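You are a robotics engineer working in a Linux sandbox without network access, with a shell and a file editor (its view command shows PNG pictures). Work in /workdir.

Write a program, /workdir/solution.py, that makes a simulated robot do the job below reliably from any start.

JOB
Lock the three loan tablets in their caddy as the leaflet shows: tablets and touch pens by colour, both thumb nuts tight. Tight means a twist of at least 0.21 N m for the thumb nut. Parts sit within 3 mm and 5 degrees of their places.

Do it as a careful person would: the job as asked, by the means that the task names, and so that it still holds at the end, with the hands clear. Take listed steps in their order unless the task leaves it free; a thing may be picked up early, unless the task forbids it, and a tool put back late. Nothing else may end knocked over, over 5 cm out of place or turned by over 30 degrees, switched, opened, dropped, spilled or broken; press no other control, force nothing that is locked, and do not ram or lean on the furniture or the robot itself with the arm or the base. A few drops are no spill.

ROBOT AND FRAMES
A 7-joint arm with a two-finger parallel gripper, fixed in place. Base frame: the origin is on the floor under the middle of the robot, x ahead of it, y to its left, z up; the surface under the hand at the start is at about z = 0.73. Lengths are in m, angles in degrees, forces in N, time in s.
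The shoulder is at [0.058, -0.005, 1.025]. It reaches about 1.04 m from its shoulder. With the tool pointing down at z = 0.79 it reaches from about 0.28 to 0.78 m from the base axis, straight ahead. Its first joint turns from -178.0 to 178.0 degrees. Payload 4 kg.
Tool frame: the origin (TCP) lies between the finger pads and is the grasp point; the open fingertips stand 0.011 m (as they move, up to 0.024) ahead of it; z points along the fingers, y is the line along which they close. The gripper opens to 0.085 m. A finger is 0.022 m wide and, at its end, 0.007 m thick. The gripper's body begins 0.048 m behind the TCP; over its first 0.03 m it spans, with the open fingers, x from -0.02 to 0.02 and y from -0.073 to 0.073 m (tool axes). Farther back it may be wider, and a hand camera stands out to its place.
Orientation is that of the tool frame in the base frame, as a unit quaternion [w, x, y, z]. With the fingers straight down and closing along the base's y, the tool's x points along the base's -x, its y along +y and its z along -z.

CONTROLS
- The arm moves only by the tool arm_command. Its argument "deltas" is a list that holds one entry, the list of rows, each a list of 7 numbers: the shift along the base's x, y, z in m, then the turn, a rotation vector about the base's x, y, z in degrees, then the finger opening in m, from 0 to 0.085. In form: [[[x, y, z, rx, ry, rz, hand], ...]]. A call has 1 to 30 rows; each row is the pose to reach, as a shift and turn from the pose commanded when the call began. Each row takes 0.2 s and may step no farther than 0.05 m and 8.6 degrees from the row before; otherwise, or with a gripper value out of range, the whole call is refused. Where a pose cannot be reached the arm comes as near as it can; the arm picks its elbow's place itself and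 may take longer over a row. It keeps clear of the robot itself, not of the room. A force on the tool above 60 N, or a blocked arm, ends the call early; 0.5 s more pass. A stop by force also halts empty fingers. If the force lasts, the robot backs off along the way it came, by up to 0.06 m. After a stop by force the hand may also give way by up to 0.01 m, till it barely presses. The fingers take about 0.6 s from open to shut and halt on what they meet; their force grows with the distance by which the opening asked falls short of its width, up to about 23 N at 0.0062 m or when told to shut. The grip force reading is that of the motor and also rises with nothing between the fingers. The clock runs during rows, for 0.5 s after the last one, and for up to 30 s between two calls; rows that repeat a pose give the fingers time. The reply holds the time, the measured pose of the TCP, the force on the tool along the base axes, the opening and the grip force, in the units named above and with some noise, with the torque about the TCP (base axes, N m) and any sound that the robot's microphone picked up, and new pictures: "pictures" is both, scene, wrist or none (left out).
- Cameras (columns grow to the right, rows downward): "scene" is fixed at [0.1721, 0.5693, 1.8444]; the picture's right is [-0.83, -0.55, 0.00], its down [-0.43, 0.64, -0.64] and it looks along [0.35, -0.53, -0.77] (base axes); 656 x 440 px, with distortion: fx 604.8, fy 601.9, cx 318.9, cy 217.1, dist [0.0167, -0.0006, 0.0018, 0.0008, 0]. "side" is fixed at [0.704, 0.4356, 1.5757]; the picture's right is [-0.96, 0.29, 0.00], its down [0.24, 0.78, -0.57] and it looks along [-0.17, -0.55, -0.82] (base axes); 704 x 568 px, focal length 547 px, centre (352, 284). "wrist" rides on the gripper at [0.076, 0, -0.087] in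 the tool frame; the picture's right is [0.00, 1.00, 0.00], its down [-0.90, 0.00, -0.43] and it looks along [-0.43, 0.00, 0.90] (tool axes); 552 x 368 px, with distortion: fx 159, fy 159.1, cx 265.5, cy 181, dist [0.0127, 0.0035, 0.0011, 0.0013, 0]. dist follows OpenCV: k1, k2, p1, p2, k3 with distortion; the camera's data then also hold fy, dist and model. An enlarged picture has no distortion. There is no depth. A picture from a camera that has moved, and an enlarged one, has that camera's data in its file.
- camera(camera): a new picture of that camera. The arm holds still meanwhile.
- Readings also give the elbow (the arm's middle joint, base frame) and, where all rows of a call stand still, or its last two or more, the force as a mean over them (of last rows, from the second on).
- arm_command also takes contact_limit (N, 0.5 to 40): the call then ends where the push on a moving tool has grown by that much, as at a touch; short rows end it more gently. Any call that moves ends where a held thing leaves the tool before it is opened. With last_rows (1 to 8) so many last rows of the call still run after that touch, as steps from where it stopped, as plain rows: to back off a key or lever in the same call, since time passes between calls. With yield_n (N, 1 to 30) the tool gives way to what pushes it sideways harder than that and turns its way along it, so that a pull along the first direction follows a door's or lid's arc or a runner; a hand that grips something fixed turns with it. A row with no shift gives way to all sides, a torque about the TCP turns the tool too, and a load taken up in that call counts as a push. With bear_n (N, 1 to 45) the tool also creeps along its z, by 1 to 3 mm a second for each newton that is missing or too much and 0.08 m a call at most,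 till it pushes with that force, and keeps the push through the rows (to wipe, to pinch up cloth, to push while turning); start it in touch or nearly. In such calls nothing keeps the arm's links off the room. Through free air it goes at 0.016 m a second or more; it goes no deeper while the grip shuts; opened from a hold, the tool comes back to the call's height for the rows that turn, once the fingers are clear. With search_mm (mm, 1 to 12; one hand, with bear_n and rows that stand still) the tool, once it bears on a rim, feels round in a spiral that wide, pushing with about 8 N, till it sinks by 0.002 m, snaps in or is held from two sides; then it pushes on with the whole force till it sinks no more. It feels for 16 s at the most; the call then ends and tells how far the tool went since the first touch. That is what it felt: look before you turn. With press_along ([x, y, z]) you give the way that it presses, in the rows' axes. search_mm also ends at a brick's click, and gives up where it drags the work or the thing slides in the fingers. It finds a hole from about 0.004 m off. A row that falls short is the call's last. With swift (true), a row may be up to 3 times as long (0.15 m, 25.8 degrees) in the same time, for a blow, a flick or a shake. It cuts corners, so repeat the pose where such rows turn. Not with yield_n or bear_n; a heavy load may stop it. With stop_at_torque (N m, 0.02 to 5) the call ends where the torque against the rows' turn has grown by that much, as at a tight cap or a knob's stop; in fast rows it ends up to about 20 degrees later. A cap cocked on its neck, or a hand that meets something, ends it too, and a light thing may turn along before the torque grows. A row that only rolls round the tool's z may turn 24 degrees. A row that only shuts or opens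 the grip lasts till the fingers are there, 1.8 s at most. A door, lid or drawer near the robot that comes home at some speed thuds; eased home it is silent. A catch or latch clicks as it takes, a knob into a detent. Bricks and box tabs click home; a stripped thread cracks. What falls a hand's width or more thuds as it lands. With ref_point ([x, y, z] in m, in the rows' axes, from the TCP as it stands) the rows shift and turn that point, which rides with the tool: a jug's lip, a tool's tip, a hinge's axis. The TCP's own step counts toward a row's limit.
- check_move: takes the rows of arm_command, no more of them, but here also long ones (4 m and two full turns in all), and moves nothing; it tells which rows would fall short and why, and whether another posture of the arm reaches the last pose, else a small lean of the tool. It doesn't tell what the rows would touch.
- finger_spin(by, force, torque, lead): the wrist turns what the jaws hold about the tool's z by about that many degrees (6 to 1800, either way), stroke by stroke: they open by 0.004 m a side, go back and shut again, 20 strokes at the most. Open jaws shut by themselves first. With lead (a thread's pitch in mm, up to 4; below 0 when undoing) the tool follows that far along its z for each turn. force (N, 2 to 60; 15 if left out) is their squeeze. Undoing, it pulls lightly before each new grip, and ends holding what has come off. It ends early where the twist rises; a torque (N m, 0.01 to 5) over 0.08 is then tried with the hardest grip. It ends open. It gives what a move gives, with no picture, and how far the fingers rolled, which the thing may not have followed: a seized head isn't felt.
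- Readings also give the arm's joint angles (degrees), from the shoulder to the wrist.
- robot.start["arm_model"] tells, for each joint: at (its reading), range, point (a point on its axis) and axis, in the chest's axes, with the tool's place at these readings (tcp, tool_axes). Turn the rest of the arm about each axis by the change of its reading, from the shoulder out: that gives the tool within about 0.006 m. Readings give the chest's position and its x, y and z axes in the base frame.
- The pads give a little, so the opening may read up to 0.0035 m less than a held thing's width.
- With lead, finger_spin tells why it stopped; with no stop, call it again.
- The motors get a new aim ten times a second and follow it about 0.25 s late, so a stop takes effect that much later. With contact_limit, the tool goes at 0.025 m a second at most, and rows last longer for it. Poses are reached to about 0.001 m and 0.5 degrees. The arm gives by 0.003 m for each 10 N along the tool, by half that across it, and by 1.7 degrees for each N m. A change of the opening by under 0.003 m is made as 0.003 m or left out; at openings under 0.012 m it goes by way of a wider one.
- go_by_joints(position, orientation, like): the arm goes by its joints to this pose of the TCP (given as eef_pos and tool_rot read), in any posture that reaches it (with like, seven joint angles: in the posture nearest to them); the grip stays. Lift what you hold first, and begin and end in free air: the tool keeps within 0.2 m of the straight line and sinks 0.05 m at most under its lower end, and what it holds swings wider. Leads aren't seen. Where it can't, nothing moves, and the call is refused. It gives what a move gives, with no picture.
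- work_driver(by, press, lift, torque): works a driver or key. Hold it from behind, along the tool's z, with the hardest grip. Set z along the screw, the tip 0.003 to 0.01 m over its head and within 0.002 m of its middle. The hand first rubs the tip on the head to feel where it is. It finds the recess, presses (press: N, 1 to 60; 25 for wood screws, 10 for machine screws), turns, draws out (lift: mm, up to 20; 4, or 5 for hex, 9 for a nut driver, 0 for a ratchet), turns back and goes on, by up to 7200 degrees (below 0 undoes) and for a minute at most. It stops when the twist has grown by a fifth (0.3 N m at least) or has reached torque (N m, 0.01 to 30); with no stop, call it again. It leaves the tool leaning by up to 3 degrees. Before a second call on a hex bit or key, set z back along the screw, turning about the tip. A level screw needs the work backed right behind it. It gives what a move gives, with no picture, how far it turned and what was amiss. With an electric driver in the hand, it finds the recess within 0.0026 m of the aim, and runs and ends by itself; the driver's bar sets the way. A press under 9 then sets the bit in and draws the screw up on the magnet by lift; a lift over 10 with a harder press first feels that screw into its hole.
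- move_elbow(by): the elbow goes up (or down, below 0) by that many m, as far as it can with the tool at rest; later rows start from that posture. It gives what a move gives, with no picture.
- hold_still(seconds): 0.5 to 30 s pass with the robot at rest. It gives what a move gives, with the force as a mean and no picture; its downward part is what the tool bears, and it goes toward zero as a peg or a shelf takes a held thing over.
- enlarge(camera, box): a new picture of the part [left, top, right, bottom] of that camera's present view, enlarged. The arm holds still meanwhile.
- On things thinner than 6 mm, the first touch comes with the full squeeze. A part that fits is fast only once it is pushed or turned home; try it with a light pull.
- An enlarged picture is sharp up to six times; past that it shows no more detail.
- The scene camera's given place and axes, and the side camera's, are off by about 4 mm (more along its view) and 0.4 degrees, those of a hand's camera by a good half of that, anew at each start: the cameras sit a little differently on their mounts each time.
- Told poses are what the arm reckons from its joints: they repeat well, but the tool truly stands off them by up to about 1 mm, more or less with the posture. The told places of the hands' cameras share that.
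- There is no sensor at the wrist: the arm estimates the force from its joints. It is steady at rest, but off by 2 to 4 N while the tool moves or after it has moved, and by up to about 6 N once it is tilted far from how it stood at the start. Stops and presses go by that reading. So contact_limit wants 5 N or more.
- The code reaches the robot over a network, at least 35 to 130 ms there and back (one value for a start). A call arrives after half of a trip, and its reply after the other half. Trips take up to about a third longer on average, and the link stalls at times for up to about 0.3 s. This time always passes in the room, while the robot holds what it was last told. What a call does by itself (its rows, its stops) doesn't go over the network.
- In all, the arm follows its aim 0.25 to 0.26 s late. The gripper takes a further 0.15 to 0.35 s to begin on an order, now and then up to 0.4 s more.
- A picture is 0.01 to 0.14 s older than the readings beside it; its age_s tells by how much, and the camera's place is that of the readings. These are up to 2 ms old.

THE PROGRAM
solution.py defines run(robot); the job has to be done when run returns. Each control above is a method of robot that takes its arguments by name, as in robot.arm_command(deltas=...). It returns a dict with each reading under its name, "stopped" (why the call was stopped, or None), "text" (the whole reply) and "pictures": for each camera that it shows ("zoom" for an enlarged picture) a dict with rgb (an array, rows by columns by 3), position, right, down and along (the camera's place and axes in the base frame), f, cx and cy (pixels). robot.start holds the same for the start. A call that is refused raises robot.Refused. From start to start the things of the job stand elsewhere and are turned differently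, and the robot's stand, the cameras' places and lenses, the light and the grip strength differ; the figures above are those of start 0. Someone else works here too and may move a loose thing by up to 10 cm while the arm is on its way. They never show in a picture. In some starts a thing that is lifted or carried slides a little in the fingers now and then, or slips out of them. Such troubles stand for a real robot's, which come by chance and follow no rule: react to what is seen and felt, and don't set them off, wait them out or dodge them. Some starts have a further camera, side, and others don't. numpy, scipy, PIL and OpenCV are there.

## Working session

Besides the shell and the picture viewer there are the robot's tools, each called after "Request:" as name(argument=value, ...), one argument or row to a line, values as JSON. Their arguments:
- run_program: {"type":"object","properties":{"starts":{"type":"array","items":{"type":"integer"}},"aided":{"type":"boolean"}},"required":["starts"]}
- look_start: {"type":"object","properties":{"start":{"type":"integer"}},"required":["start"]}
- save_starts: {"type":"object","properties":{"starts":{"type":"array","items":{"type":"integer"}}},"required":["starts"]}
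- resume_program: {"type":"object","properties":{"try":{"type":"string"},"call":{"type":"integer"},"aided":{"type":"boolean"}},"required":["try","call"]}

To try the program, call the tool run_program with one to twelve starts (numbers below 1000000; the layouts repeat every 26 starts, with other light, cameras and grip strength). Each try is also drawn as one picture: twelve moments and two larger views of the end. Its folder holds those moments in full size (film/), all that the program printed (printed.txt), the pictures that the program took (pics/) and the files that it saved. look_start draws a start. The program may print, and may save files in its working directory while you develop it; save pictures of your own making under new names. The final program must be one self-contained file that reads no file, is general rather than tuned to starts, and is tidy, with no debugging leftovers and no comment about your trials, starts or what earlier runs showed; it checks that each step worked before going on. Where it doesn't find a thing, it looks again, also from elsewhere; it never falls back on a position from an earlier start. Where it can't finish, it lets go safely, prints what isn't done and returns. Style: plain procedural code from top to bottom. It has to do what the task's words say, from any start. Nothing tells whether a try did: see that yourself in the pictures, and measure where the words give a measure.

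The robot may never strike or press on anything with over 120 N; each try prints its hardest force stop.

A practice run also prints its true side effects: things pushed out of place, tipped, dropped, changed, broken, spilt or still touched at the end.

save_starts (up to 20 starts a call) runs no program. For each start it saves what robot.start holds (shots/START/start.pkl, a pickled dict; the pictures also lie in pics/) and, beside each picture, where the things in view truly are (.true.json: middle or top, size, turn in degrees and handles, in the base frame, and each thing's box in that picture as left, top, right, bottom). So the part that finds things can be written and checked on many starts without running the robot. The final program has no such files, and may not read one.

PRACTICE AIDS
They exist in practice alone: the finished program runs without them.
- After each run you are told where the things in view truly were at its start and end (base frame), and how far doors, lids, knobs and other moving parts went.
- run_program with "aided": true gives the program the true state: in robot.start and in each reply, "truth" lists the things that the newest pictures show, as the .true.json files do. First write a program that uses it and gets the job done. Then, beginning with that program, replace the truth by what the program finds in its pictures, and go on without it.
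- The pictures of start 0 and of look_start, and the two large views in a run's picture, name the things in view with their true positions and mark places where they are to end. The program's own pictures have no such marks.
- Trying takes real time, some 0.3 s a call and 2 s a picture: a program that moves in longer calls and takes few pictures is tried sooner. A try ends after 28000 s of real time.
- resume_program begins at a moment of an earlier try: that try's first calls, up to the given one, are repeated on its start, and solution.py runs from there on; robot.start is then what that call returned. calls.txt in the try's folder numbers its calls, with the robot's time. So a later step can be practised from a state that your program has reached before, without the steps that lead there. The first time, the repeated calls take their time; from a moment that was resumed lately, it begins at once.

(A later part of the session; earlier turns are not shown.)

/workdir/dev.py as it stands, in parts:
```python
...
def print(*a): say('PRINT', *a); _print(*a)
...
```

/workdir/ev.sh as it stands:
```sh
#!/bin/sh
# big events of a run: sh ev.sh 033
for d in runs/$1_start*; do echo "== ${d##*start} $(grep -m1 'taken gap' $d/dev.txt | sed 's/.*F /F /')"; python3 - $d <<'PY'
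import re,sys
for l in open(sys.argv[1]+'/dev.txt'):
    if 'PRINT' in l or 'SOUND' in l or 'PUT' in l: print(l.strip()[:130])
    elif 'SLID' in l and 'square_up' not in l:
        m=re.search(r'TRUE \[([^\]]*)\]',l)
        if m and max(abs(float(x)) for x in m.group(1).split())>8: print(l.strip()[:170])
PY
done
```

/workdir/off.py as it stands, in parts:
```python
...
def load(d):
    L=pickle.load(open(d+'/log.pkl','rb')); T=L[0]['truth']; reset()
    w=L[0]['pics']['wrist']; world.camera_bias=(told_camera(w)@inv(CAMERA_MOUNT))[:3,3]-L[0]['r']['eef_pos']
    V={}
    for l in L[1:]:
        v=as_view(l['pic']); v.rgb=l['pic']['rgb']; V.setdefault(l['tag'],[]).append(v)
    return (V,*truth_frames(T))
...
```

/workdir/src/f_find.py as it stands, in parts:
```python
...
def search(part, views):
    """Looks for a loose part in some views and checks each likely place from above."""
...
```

```bash
cd /workdir; for r in 025 029 033; do sh ev.sh $r; done 2>&1 | cut -c1-190 | head -150
```

```text
== 0 F 20.7 call 27
== 3 F 38.2 call 27
== 5 F 24.5 call 27
== 1 F 28.8 call 29
1763.9 PRINT Done: the tablets are locked in their caddy.
== 10 F 26.3 call 31
284.8 PRINT divider: the arm fell short of its pose
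1754.5 PRINT Done: the tablets are locked in their caddy.
== 15 F 25.3 call 29
1786.4 PRINT Done: the tablets are locked in their caddy.
== 18 F 42.4 call 30
162.2       SLID #58 divider ['install', 'lift', 'move'] z 971 TRUE [  -0.3   -3.1 -153.9] tilt 0 [2.4, -0.2, -0.1] 0.0
162.2 PRINT divider: the arm was stopped on its way (stopped in row 10: the held thing left the tool; the commanded pose is now th
185.5 PRINT divider: it was not found
206.6 PRINT divider: it was not found
227.6 PRINT divider: it was not found
248.8 PRINT divider: it was not found
269.8 PRINT divider: it was not found
290.7 PRINT divider: it was not found
290.7 PRINT Not done: divider: it was not found
== 20 F 24.6 call 27
396.3       SLID #153 tablet ['install', 'lift', 'move'] z 901 TRUE [ -3.   -0.4 -22.8] tilt 0 [1.4, 1.3, -4.5] 0.0072
404.7       SLID #155 tablet ['insert', 'travel', 'move'] z 1054 TRUE [ -3.5   1.3 -23.1] tilt 1 [0.3, -0.3, -4.3] 0.0075
410.7       SLID #159 tablet ['insert_plate', 'slot_in', 'move'] z 912 TRUE [ -5.2   1.7 -22.3] tilt 1 [3.4, 2.8, 6.2] 0.0075
998.6       SLID #409 lock bar ['install', 'lift', 'move'] z 776 TRUE [  0.6  -0.  -20.5] tilt 0 [0.7, 0.2, -1.2] 0.0
998.6 PRINT lock bar: the arm was stopped on its way (stopped in row 8: the held thing left the tool; the commanded pose is now th
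1854.5 PRINT Done: the tablets are locked in their caddy.
== 22 F 24.5 call 29
1896.3 PRINT Done: the tablets are locked in their caddy.
== 23 F 32.9 call 29
1689.4 PRINT Done: the tablets are locked in their caddy.
== 7 F 28.7 call 31
1427.1 PRINT thumb nut: it is no longer on its post
2026.9 PRINT Done: the tablets are locked in their caddy.
== 28 F 21.0 call 27
1826.7 PRINT Done: the tablets are locked in their caddy.
== 30 F 24.4 call 27
265.1       SLID #103 divider ['install', 'lift', 'move'] z 914 TRUE [  0.6  18.1 -77.2] tilt 19 [2.8, -0.8, 1.7] 0.0
265.1 PRINT divider: the arm was stopped on its way (stopped in row 7: the held thing left the tool; the commanded pose is now the
302.0 PRINT divider: the fingers shut on nothing
319.3 PRINT divider: it was not found
1677.2 PRINT Done: the tablets are locked in their caddy.
== 32 F 33.9 call 27
953.6 PRINT sleeve: it does not go in
960.4   PUT BACK
1111.3 PRINT sleeve: it does not go in
1118.3   PUT BACK
1280.4 PRINT sleeve: it does not go in
1285.2   PUT BACK
1436.4 PRINT sleeve: it does not go in
1443.4   PUT BACK
1601.2 PRINT sleeve: it does not go in
1606.2   PUT BACK
1769.1 PRINT sleeve: it does not go in
1775.8   PUT BACK
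1872.8 PRINT Not done: sleeve: it does not stay upright
== 34 F 20.1 call 27
1797.8 PRINT Done: the tablets are locked in their caddy.
== 35 F 28.6 call 27
1682.4 PRINT Done: the tablets are locked in their caddy.
== 37 F 33.0 call 27
1693.2 PRINT Done: the tablets are locked in their caddy.
== 38 F 28.3 call 27
1731.4 PRINT Done: the tablets are locked in their caddy.
== 39 F 35.9 call 27
264.1 PRINT divider: the arm was stopped on its way (stopped in row 6: the arm was blocked; the commanded pose is now the measured
1034.1 PRINT thumb nut: it is no longer where it was
1867.6 PRINT Done: the tablets are locked in their caddy.
== 40 F 19.7 call 27
294.5       SLID #109 divider ['insert_plate', 'slot_in', 'move'] z 858 TRUE [-8.2 -0.4  0. ] tilt 2 [0.7, 0.7, -0.3] 0.0038
304.4       SLID #111 divider ['slot_in', 'wiggle_down', 'push'] z 840 TRUE [-9.4 -0.1 -0.3] tilt 0 [1.6, 1.7, 3.6] 0.0038
309.2       SLID #112 divider ['insert_plate', 'slot_in', 'push'] z 831 TRUE [-11.9  -0.5   0.1] tilt 8 [-0.8, 1.8, 7.0] 0.0038
332.1       SLID #123 divider ['insert_plate', 'slot_in', 'move'] z 858 TRUE [-11.3   0.   -0.8] tilt 2 [1.5, 0.5, -0.5] 0.0038
342.1       SLID #125 divider ['slot_in', 'wiggle_down', 'push'] z 839 TRUE [-13.1   0.1  -0.4] tilt 0 [2.5, 1.7, 4.2] 0.0038
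346.8       SLID #126 divider ['insert_plate', 'slot_in', 'push'] z 830 TRUE [-16.   -0.7   0.2] tilt 8 [-2.7, 0.6, 6.4] 0.0038
367.7       SLID #136 divider ['insert_plate', 'slot_in', 'move'] z 858 TRUE [-14.1   0.3   0.3] tilt 2 [0.4, 1.3, -1.5] 0.0038
377.7       SLID #138 divider ['slot_in', 'wiggle_down', 'push'] z 840 TRUE [-16.9  -0.1  -4.4] tilt 3 [2.9, 0.7, 4.5] 0.0038
382.5       SLID #139 divider ['insert_plate', 'slot_in', 'push'] z 834 TRUE [-18.5  -0.1  -3.4] tilt 9 [-3.5, 0.6, 11.7] 0.0038
404.1 PRINT divider: it does not go into its slot
405.6       SLID #151 divider ['run', 'install', 'recover'] z 856 TRUE [-17.5  -0.3  -0.5] tilt 0 [0.9, 1.4, -1.9] 0.0038
433.4       SLID #160 divider ['insert_plate', 'slot_in', 'push'] z 830 TRUE [-21.4   0.4   1.6] tilt 9 [-1.7, 2.3, 5.6] 0.0038
470.6       SLID #174 divider ['insert_plate', 'slot_in', 'push'] z 830 TRUE [-21.8  -0.3   1.9] tilt 9 [-2.4, 1.8, 4.7] 0.0038
491.4       SLID #184 divider ['insert_plate', 'slot_in', 'move'] z 858 TRUE [-22.5  -0.2   0.3] tilt 2 [2.1, 1.3, -1.0] 0.0038
506.0       SLID #187 divider ['insert_plate', 'slot_in', 'push'] z 831 TRUE [-27.   -0.5   1.7] tilt 9 [-0.8, 2.1, 5.4] 0.0038
530.4       SLID #198 divider ['insert_plate', 'slot_in', 'lower'] z 845 TRUE [-28.4  -0.   -0.2] tilt 2 [1.0, 1.2, 0.6] 0.0038
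537.0       SLID #199 divider ['slot_in', 'wiggle_down', 'push'] z 841 TRUE [-29.2   0.2   0.1] tilt 0 [1.6, 2.2, 5.4] 0.0038
541.8       SLID #200 divider ['insert_plate', 'slot_in', 'push'] z 830 TRUE [-32.4   0.6   3.4] tilt 10 [-1.7, 2.9, 4.8] 0.0038
562.6       SLID #210 divider ['insert_plate', 'slot_in', 'move'] z 859 TRUE [-35.6   0.3  -0.8] tilt 2 [1.4, 0.8, -0.9] 0.0038
572.6       SLID #212 divider ['slot_in', 'wiggle_down', 'push'] z 840 TRUE [-36.6  -0.4   1.1] tilt 1 [1.7, 1.8, 3.5] 0.0038
577.4       SLID #213 divider ['insert_plate', 'slot_in', 'push'] z 829 TRUE [-39.2   0.3   5.4] tilt 10 [1.4, 1.0, 5.5] 0.0038
598.3       SLID #223 divider ['insert_plate', 'slot_in', 'move'] z 859 TRUE [-42.3   0.2  -0.2] tilt 2 [1.2, 1.1, -1.5] 0.0038
608.2       SLID #225 divider ['slot_in', 'wiggle_down', 'push'] z 840 TRUE [-43.1   0.1   1.1] tilt 0 [0.8, 1.4, 3.8] 0.0038
613.0       SLID #226 divider ['insert_plate', 'slot_in', 'push'] z 829 TRUE [-45.8   0.3   6.5] tilt 11 [-0.1, 2.4, 4.3] 0.0038
632.2 PRINT divider: it does not go into its slot
633.6       SLID #236 divider ['run', 'install', 'recover'] z 857 TRUE [-47.   -0.2  -0.4] tilt 0 [0.8, 1.2, -2.1] 0.0038
656.6       SLID #244 divider ['slot_in', 'wiggle_down', 'push'] z 840 TRUE [-47.7   0.1   1.3] tilt 0 [1.6, 1.7, 4.0] 0.0038
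661.4       SLID #245 divider ['insert_plate', 'slot_in', 'push'] z 830 TRUE [-51.6  -0.3   7. ] tilt 10 [1.7, 0.4, 4.9] 0.0038
663.7       SLID #246 divider ['insert_plate', 'slot_in', 'lower'] z 827 TRUE [-52.2  -0.4   8.3] tilt 12 [0.9, 0.7, 1.3] 0.0038
692.9       SLID #257 divider ['slot_in', 'wiggle_down', 'push'] z 840 TRUE [-52.5  -0.4   1.6] tilt 0 [0.9, 2.4, 3.3] 0.0038
697.7       SLID #258 divider ['insert_plate', 'slot_in', 'push'] z 829 TRUE [-55.7  -0.1   8.1] tilt 11 [1.0, 2.8, 4.4] 0.0038
699.9       SLID #259 divider ['insert_plate', 'slot_in', 'lower'] z 827 TRUE [-56.2   0.2  10.3] tilt 12 [0.3, 2.3, 0.8] 0.0038
719.1       SLID #268 divider ['insert_plate', 'slot_in', 'move'] z 859 TRUE [-58.4  -0.5  -0.5] tilt 2 [0.4, 0.7, -1.6] 0.0038
729.1       SLID #270 divider ['slot_in', 'wiggle_down', 'push'] z 840 TRUE [-59.2  -0.3   1.7] tilt 0 [1.0, 2.7, 3.7] 0.0038
733.9       SLID #271 divider ['insert_plate', 'slot_in', 'push'] z 829 TRUE [-62.4  -0.4   9.6] tilt 11 [1.0, 1.5, 4.9] 0.0038
736.0       SLID #272 divider ['insert_plate', 'slot_in', 'lower'] z 825 TRUE [-62.6  -0.3  12.2] tilt 13 [2.6, 2.2, 9.8] 0.0038
760.2       SLID #283 divider ['insert_plate', 'slot_in', 'lower'] z 845 TRUE [-63.8   0.2  -0.2] tilt 2 [1.9, 2.2, 0.4] 0.0038
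766.7       SLID #284 divider ['slot_in', 'wiggle_down', 'push'] z 840 TRUE [-64.5  -0.1   1.2] tilt 0 [1.0, 1.5, 3.8] 0.0038
771.5       SLID #285 divider ['insert_plate', 'slot_in', 'push'] z 829 TRUE [-67.3   0.2  10.7] tilt 10 [2.3, 1.5, 5.7] 0.0038
773.7       SLID #286 divider ['insert_plate', 'slot_in', 'lower'] z 824 TRUE [-68.9  -0.4  14.1] tilt 14 [3.0, 2.7, 8.8] 0.0038
804.2       SLID #298 divider ['slot_in', 'wiggle_down', 'push'] z 840 TRUE [-72.2  -0.3   1.8] tilt 0 [2.0, 2.3, 3.9] 0.0038
809.0       SLID #299 divider ['insert_plate', 'slot_in', 'push'] z 828 TRUE [-74.5   0.4  11.8] tilt 11 [0.7, 1.0, 5.6] 0.0038
811.2       SLID #300 divider ['insert_plate', 'slot_in', 'lower'] z 824 TRUE [-75.7   0.3  16.3] tilt 14 [4.7, 2.3, 7.6] 0.0038
833.9       SLID #311 divider ['insert_plate', 'slot_in', 'move'] z 859 TRUE [-77.1  -0.3  -1. ] tilt 2 [0.8, 1.0, -2.5] 0.0038
843.8       SLID #313 divider ['slot_in', 'wiggle_down', 'push'] z 840 TRUE [-78.5   0.    2.1] tilt 0 [0.4, 2.9, 4.5] 0.0038
848.6       SLID #314 divider ['insert_plate', 'slot_in', 'push'] z 828 TRUE [-81.2  -0.4  12.6] tilt 10 [0.7, 2.3, 4.2] 0.0038
850.8       SLID #315 divider ['insert_plate', 'slot_in', 'lower'] z 824 TRUE [-81.7   0.4  16.8] tilt 14 [3.6, 1.6, 8.5] 0.0038
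869.7 PRINT divider: it does not go into its slot
871.1       SLID #325 divider ['run', 'install', 'recover'] z 857 TRUE [-83.1  -0.6   0.5] tilt 0 [0.4, 2.1, -2.2] 0.0038
894.1       SLID #333 divider ['slot_in', 'wiggle_down', 'push'] z 840 TRUE [-84.3  -0.5   2.4] tilt 0 [1.2, 1.4, 3.4] 0.0038
898.9       SLID #334 divider ['insert_plate', 'slot_in', 'push'] z 830 TRUE [-86.5   0.2  13. ] tilt 10 [1.5, 2.0, 6.1] 0.0038
901.3       SLID #335 divider ['insert_plate', 'slot_in', 'lower'] z 824 TRUE [-87.2  -0.1  21.3] tilt 16 [4.1, 2.1, 5.4] 0.0038
911.0 PRINT divider: it was not found
932.5 PRINT divider: it was not found
953.2 PRINT divider: it was not found
953.2 PRINT Not done: divider: it was not found
== 42 F 26.0 call 27
818.8    SOUND #334 ['heard: thud']
818.8       SLID #334 sleeve ['insert', 'travel', 'move'] z 959 TRUE [  44.4   31.5 -191.9] tilt 5 [0.5, -0.6, 0.6] 0.0
818.8 PRINT sleeve: the arm was stopped on its way (stopped in row 6: the held thing left the tool; the commanded pose is now the 
820.0       SLID #335 sleeve ['run', 'install', 'recover'] z 959 TRUE [  42.8   31.5 -193. ] tilt 0 [0.1, -0.6, 0.6] 0.0
961.4 PRINT sleeve: it does not go in
966.9   PUT BACK
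1130.7 PRINT sleeve: it does not go in
1135.3   PUT BACK
1785.5 PRINT thumb nut: it is no longer where it was
2204.1 PRINT Done: the tablets are locked in their caddy.
== 43 F 30.8 call 27
1765.0 PRINT Done: the tablets are locked in their caddy.
== 45 F 35.1 call 27
988.7       SLID #400 lock bar ['install', 'lift', 'move'] z 791 TRUE [  0.7  -0.5 -35.4] tilt 0 [1.7, 0.0, 1.7] 0.0
988.7 PRINT lock bar: the arm was stopped on its way (stopped in row 13: the held thing left the tool; the commanded pose is now t
1867.3 PRINT Done: the tablets are locked in their caddy.
```

```bash
cd /workdir; python3 - <<'E'
import glob,re,json
T=json.load(open(glob.glob('shots/0/pics/*scene*.true.json')[0]))
T=T if isinstance(T,list) else list(T.values())[0]
seen=set()
for t in T:
    if t['name'] not in seen: seen.add(t['name']); print({k:v for k,v in t.items() if k!='box'})
for d in sorted(glob.glob('runs/02[5-9]_*')+glob.glob('runs/03[0-8]_*')):
    try: L=open(d+'/dev.txt').read().split('\n')
    except: continue
    g='';t0=0;z0=0; first=True
    for l in L:
        if '  grip' in l: g=re.search(r'\(.*\)',l).group(0)
        if 'taken gap' in l: t0=float(l.split()[0]); first=True
        if 'SLID' in l and ("'lift'" in l or "'travel'" in l) and 'send2' not in l and first:
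            m=re.search(r'TRUE \[([^\]]*)\]',l)
            if m and abs(float(m.group(1).split()[2]))>2.5:
                first=False
                print(d[5:],'t %.0f dt %.1f'%(t0,float(l.split()[0])-t0),g,re.search(r'#\d+ (.*?) \[',l).group(1),l[l.index("['"):].split(']')[0][-22:],l[l.index(' z '):][:50])
E
```

```text
Traceback (most recent call last):
  File "<stdin>", line 5, in <module>
TypeError: 'float' object is not iterable
```

```bash
cd /workdir; python3 - <<'E'
import glob,re,json
T=json.load(open(glob.glob('shots/0/pics/*scene*.true.json')[0]))
print(T.keys())
T=[v for v in T.values() if isinstance(v,list)][0]
seen=set()
for t in T:
    if t['name'] not in seen: seen.add(t['name']); print({k:v for k,v in t.items() if k!='box'})
for d in sorted(glob.glob('runs/02[5-9]_*')+glob.glob('runs/03[0-8]_*')):
    try: L=open(d+'/dev.txt').read().split('\n')
    except: continue
    g='';t0=0;z0=0; first=True
    for l in L:
        if '  grip' in l: g=re.search(r'\(.*\)',l).group(0)
        if 'taken gap' in l: t0=float(l.split()[0]); first=True
        if 'SLID' in l and ("'lift'" in l or "'travel'" in l) and 'send2' not in l and first:
            m=re.search(r'TRUE \[([^\]]*)\]',l)
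            if m and abs(float(m.group(1).split()[2]))>2.5:
                first=False
                print(d[5:],'t %.0f dt %.1f'%(t0,float(l.split()[0])-t0),g,re.search(r'#\d+ (.*?) \[',l).group(1),l[l.index("['"):].split(']')[0][-22:],l[l.index(' z '):][:50])
E
```

```text
dict_keys(['time_s', 'things'])
{'name': 'caddy base', 'centre': [0.627, -0.327, 0.815], 'size': [0.208, 0.264, 0.169], 'yaw': -90.0, 'tilt': 0, 'foot_top_z': [0.73, 0.899]}
{'name': 'loan tablet', 'centre': [0.605, -0.017, 0.803], 'size': [0.007, 0.213, 0.138], 'yaw': -90.0, 'tilt': 0, 'foot_top_z': [0.734, 0.872]}
{'name': 'divider', 'centre': [0.605, 0.08, 0.776], 'size': [0.004, 0.16, 0.085], 'yaw': -90.0, 'tilt': 0, 'foot_top_z': [0.734, 0.819]}
{'name': 'touch pen', 'centre': [0.63, 0.22, 0.789], 'size': [0.009, 0.009, 0.11], 'yaw': -90.0, 'tilt': 0, 'foot_top_z': [0.734, 0.844]}
{'name': 'lock bar', 'centre': [0.652, -0.162, 0.736], 'size': [0.204, 0.024, 0.012], 'yaw': 9.0, 'tilt': 0, 'foot_top_z': [0.73, 0.742]}
{'name': 'spacer sleeve', 'centre': [0.744, 0.222, 0.748], 'size': [0.018, 0.018, 0.036], 'yaw': 137.0, 'tilt': 0, 'foot_top_z': [0.73, 0.766]}
{'name': 'thumb nut', 'centre': [0.429, -0.193, 0.737], 'size': [0.03, 0.03, 0.014], 'yaw': 105.0, 'tilt': 0, 'foot_top_z': [0.73, 0.744]}
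025_start0 t 266 dt 12.6 (0, 0.026, -0.012, -18) divider ert', 'travel', 'move'  z 1006 TRUE [-1.  0. -7.] tilt 3 [-0.3, 1.5, -1.0
025_start3 t 397 dt 3.3 (0, 0.03, 0, 0) tablet stall', 'lift', 'move'  z 901 TRUE [ 2.8 -0.1 -5. ] tilt 0 [-0.2, -0.1, -
029_start15 t 278 dt 3.3 (0, 0.026, -0.012, -18) divider stall', 'lift', 'move'  z 852 TRUE [ 1.2  0.3 -2.7] tilt 19 [1.0, -0.2, -
029_start18 t 156 dt 5.8 (32, 0.026, -0.018, -7) divider stall', 'lift', 'move'  z 971 TRUE [  -0.3   -3.1 -153.9] tilt 0 [2.4, -0
029_start20 t 74 dt 11.1 (32, 0.026, -0.018, -7) divider ert', 'travel', 'move'  z 1006 TRUE [-1.4 -0.4 -4.5] tilt 4 [0.2, 0.5, -1
029_start20 t 178 dt 12.7 (40, 0.026, -0.018, -7) divider ert', 'travel', 'move'  z 1005 TRUE [-1.6 -0.6 -5.5] tilt 2 [1.9, 0.8, -3
029_start20 t 393 dt 3.3 (16, 0.03, 0, 0) tablet stall', 'lift', 'move'  z 901 TRUE [ -3.   -0.4 -22.8] tilt 0 [1.4, 1.3, 
029_start20 t 997 dt 2.0 (0, 0.0095, 0, 0) lock bar stall', 'lift', 'move'  z 776 TRUE [  0.6  -0.  -20.5] tilt 0 [0.7, 0.2, 
029_start22 t 272 dt 3.2 (0, 0.026, -0.012, -18) divider stall', 'lift', 'move'  z 852 TRUE [ 0.9  0.4 -7.6] tilt 18 [-1.6, -0.5, 
029_start7 t 218 dt 13.0 (24, 0.026, 0, -7) divider ert', 'travel', 'move'  z 1006 TRUE [-0.7 -1.  -4.1] tilt 1 [0.5, -0.8, 1
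029_start7 t 431 dt 11.4 (16, 0.03, 0, 0) tablet ert', 'travel', 'move'  z 1054 TRUE [-0.9 -0.3 -7. ] tilt 0 [1.4, -0.1, -
033_start30 t 260 dt 5.3 (0, 0.026, -0.012, -18) divider stall', 'lift', 'move'  z 914 TRUE [  0.6  18.1 -77.2] tilt 19 [2.8, -0.8
033_start32 t 319 dt 11.9 (16, 0.03, 0, 0) tablet ert', 'travel', 'move'  z 1054 TRUE [ 0.1 -0.6 -5.8] tilt 0 [-1.3, 0.8, -
033_start32 t 411 dt 11.4 (0, 0.03, 0, 0) tablet ert', 'travel', 'move'  z 1052 TRUE [ 0.2 -0.2 -4.9] tilt 0 [-0.7, 0.8, -
033_start32 t 1333 dt 114.6 (0, 0.022, 0, 0) sleeve ack', 'travel', 'move'  z 958 TRUE [0.3 0.  4.6] tilt 0 [-0.3, 0.5, -0.9]
033_start34 t 201 dt 16.6 (24, 0.026, 0, -7) divider ert', 'travel', 'move'  z 859 TRUE [-0.8 -0.9 -6.6] tilt 1 [0.7, -0.3, -2
033_start40 t 72 dt 7.0 (32, 0.026, -0.018, -7) divider stall', 'lift', 'move'  z 1007 TRUE [-1.9  0.  -5.8] tilt 8 [1.2, -0.3, -
033_start42 t 72 dt 15.3 (40, 0.026, -0.018, -7) divider ert', 'travel', 'move'  z 1005 TRUE [-2.3 -0.1 -5.1] tilt 2 [0.8, 1.2, -0
033_start42 t 441 dt 11.0 (0, 0.03, 0, 0) tablet ert', 'travel', 'move'  z 1052 TRUE [-1.1  0.1 -4.8] tilt 0 [0.6, 0.8, -3
033_start42 t 810 dt 8.8 (0, 0.022, 0, 0) sleeve ert', 'travel', 'move'  z 959 TRUE [  44.4   31.5 -191.9] tilt 5 [0.5, -0
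033_start43 t 904 dt 11.4 (0, 0.0095, 0, 0) lock bar ert', 'travel', 'move'  z 946 TRUE [ 0.   0.6 -3.2] tilt 0 [-0.8, 0.4, 0.
033_start45 t 264 dt 12.7 (0, 0.026, -0.012, -18) divider ert', 'travel', 'move'  z 1006 TRUE [-1.9 -0.1 -6.4] tilt 3 [1.0, 1.9, 1.
033_start45 t 359 dt 7.0 (16, 0.03, 0, 0) tablet stall', 'lift', 'move'  z 1055 TRUE [-0.6  0.1 -4.3] tilt 0 [1.5, -1.9, -
033_start45 t 986 dt 2.9 (0, 0.0095, 0, 0) lock bar stall', 'lift', 'move'  z 791 TRUE [  0.7  -0.5 -35.4] tilt 0 [1.7, 0.0, 
035_start22 t 311 dt 3.2 (0, 0.026, -0.012, -18) divider stall', 'lift', 'move'  z 849 TRUE [-4.   7.3 -8. ] tilt 10 [6.0, 0.8, -9
035_start22 t 350 dt 5.0 (0, 0.026, -0.012, -18) divider stall', 'lift', 'move'  z 847 TRUE [-1.9  8.5 -3.9] tilt 18 [9.7, -3.0, -
035_start22 t 407 dt 4.6 (8, 0.026, 0, -18) divider stall', 'lift', 'move'  z 847 TRUE [-1.2  8.5 -3.1] tilt 17 [9.1, -6.2, -
035_start3 t 222 dt 6.9 (16, 0.026, -0.006, -7) divider stall', 'lift', 'move'  z 1006 TRUE [-1.5 -0.2 -4.8] tilt 8 [-0.4, 1.0, -
035_start3 t 378 dt 2.9 (-8, 0.03, 0, 0) tablet stall', 'lift', 'move'  z 902 TRUE [  3.5  -1.8 -34.4] tilt 0 [-0.2, 0.0,
035_start40 t 534 dt 252.1 (0, 0.024, 0, 0) tablet ert', 'travel', 'move'  z 912 TRUE [-25.6  -0.6  -8.1] tilt 6 [0.3, 0.0, 
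038_start0 t 66 dt 11.3 (32, 0.026, -0.018, -7) divider ert', 'travel', 'move'  z 1006 TRUE [-3.1 -0.1 -6. ] tilt 5 [-0.8, 0.6, -
038_start0 t 275 dt 5.6 (0, 0.026, -0.012, -18) divider stall', 'lift', 'move'  z 896 TRUE [ -1.8  59.4 -77.5] tilt 86 [-0.3, -0.
038_start7 t 79 dt 11.1 (32, 0.026, -0.018, -7) divider ert', 'travel', 'move'  z 1006 TRUE [-1.1 -0.9 -4.5] tilt 4 [1.8, 0.5, 1.
```

```bash
cd /workdir; cat tseat.py; cat tplan.py | head -50; cat tile.py
```

```text
from lv import *
NAMES={'divider':'divider','tablet':'loan tablet'}
def ridge(view,kind,tone,frame):
    length,width,height=kind.size
    out=[]
    for y in (-1,0,1):
        c,r=project(view,apply(frame,[(x,y*(width/2+0.0015),height) for x in np.linspace(-0.4,0.4,21)*length])).astype(np.float32).T[:,None]
        out.append(np.log(cv2.remap(view.light,c,r,cv2.INTER_LINEAR)[0]+0.01)@TONES[tone])
    return np.median(out[1]-out[0]),np.median(out[1]-out[2])
res=[]
for d in sorted(glob.glob('runs/035_start*')+glob.glob('runs/033_start*')+glob.glob('runs/029_start*')):
    L=logged(d)
    for n,l in enumerate(L):
        if not l['tag'].endswith('/inspect') or not l['fits']: continue
        s,o,f,e=l['fits'][0]
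        kind=TABLET if abs(o[0,2]-0.138)<1e-4 else DIVIDER if abs(o[0,2]-0.085)<1e-4 else None
        if kind is None: continue
        v=restore(l)
        tone=[k for k,t in TONES.items() if np.allclose(t,o[0,9:])][0]
        c=apply(f,(0,0,kind.size[2]/2)); ts=[t for t in l['truth'] if t['name']==NAMES[kind.name]]
        t=min(ts,key=lambda t:norm(t['centre']-c)); off=(t['centre']-c)@f[:3,:3]*1000
        there=abs(off[1])<3 and abs(off[2])<4
        cs=colour_share(v,tone,apply(f,[(x,0,kind.size[2]) for x in np.linspace(-0.4,0.4,21)*kind.size[0]])) if kind is TABLET else 0
        res.append((kind.name,l['tag'][:13],there,s,min(ridge(v,kind,tone,f)),cs,d[5:],n,tone,off))
for kind in ('divider','tablet'):
  for tag in ('inspect_place','inspect_seat/'):
    R=[r for r in res if r[0]==kind and r[1]==tag]
    P=np.array([r[3:6] for r in R if r[2]]); print(kind,tag,len(P),'share',np.percentile(P[:,0],[0,5,25,50]),'ridge',np.percentile(P[:,1],[0,5,25,50]),'col',np.percentile(P[:,2],[0,5,25,50]))
    for r in R:
        if not r[2]: print('    absent',np.round(r[3:6],2),r[6:])
from off import *
import json
from multiprocessing import Pool
def layout(i):
    T={}
    for f in glob.glob(f'shots/{i}/pics/*.true.json'):
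        for t in json.load(open(f))['things']: T[(t['name'],tuple(t['centre']))]=t
    T=list(T.values()); reset(); g,tb,tr=truth_frames(T)
    if len(g('loan tablet'))!=3: print(i,'tablets',len(g('loan tablet')))
    world.base,world.rack=tb,tr
    for p,r in zip(parts_of(DIVIDER),RACK_DIVIDERS): p.pose=tr@pose(0,r,RACK_FLOOR)
    for p in parts_of(TABLET): p.pose=tr@pose(0,dict(pink=.0325,yellow=0,teal=-.0325)[p.colour],RACK_FLOOR)
    for p in parts_of(PEN): p.pose=tr@pose(*RACK_PENS[dict(yellow=0,pink=1,teal=2)[p.colour]],RACK_FLOOR)
    for k,n in ((SLEEVE,'spacer sleeve'),(BAR,'lock bar'),(NUT,'thumb nut')):
        for p,t in zip(parts_of(k),g(n)): p.pose=pose(*t['centre'][:2],.73,t['yaw'])
def one(i):
    layout(i); out='%2d '%i; t=time.time()
    for p in world.parts:
        if p.pose is None: out+=' ??'; continue
        try:
            gr=choose_grip(p); c=gr.choice
            out+=' %s%d,%d,%d%s:%.1f'%(p.kind.name[0] if p.kind not in (PEN,NUT) else p.kind.name[6].upper(),c[0],c[1]*1000,c[2]*1000,',L%d'%c[3] if c[3] else '',gr.ease)
        except Setback as e: out+=' FAIL('+p.kind.name+')'
        p.seated=True
    return out+' %.0fs'%(time.time()-t)
if __name__=='__main__':
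    with Pool(4) as P:
        for o in P.map(one,[int(a) for a in sys.argv[1:]] or range(26)): print(o)
import sys, cv2, numpy as np
def tile(files, out, cols=3, h=None):
    ims=[cv2.imread(f) if isinstance(f,str) else f for f in files]
    if h: ims=[cv2.resize(i,(int(i.shape[1]*h/i.shape[0]),h),interpolation=cv2.INTER_CUBIC if h>i.shape[0] else cv2.INTER_AREA) for i in ims]
    H=max(i.shape[0] for i in ims); W=max(i.shape[1] for i in ims)
    rows=(len(ims)+cols-1)//cols
    o=np.zeros((rows*H,cols*W,3),np.uint8)
    for k,i in enumerate(ims):
        o[k//cols*H:k//cols*H+i.shape[0],k%cols*W:k%cols*W+i.shape[1]]=i
    cv2.imwrite(out,o)
if __name__=='__main__':
    tile(sys.argv[4:],sys.argv[1],int(sys.argv[2]),int(sys.argv[3]) or None)
```

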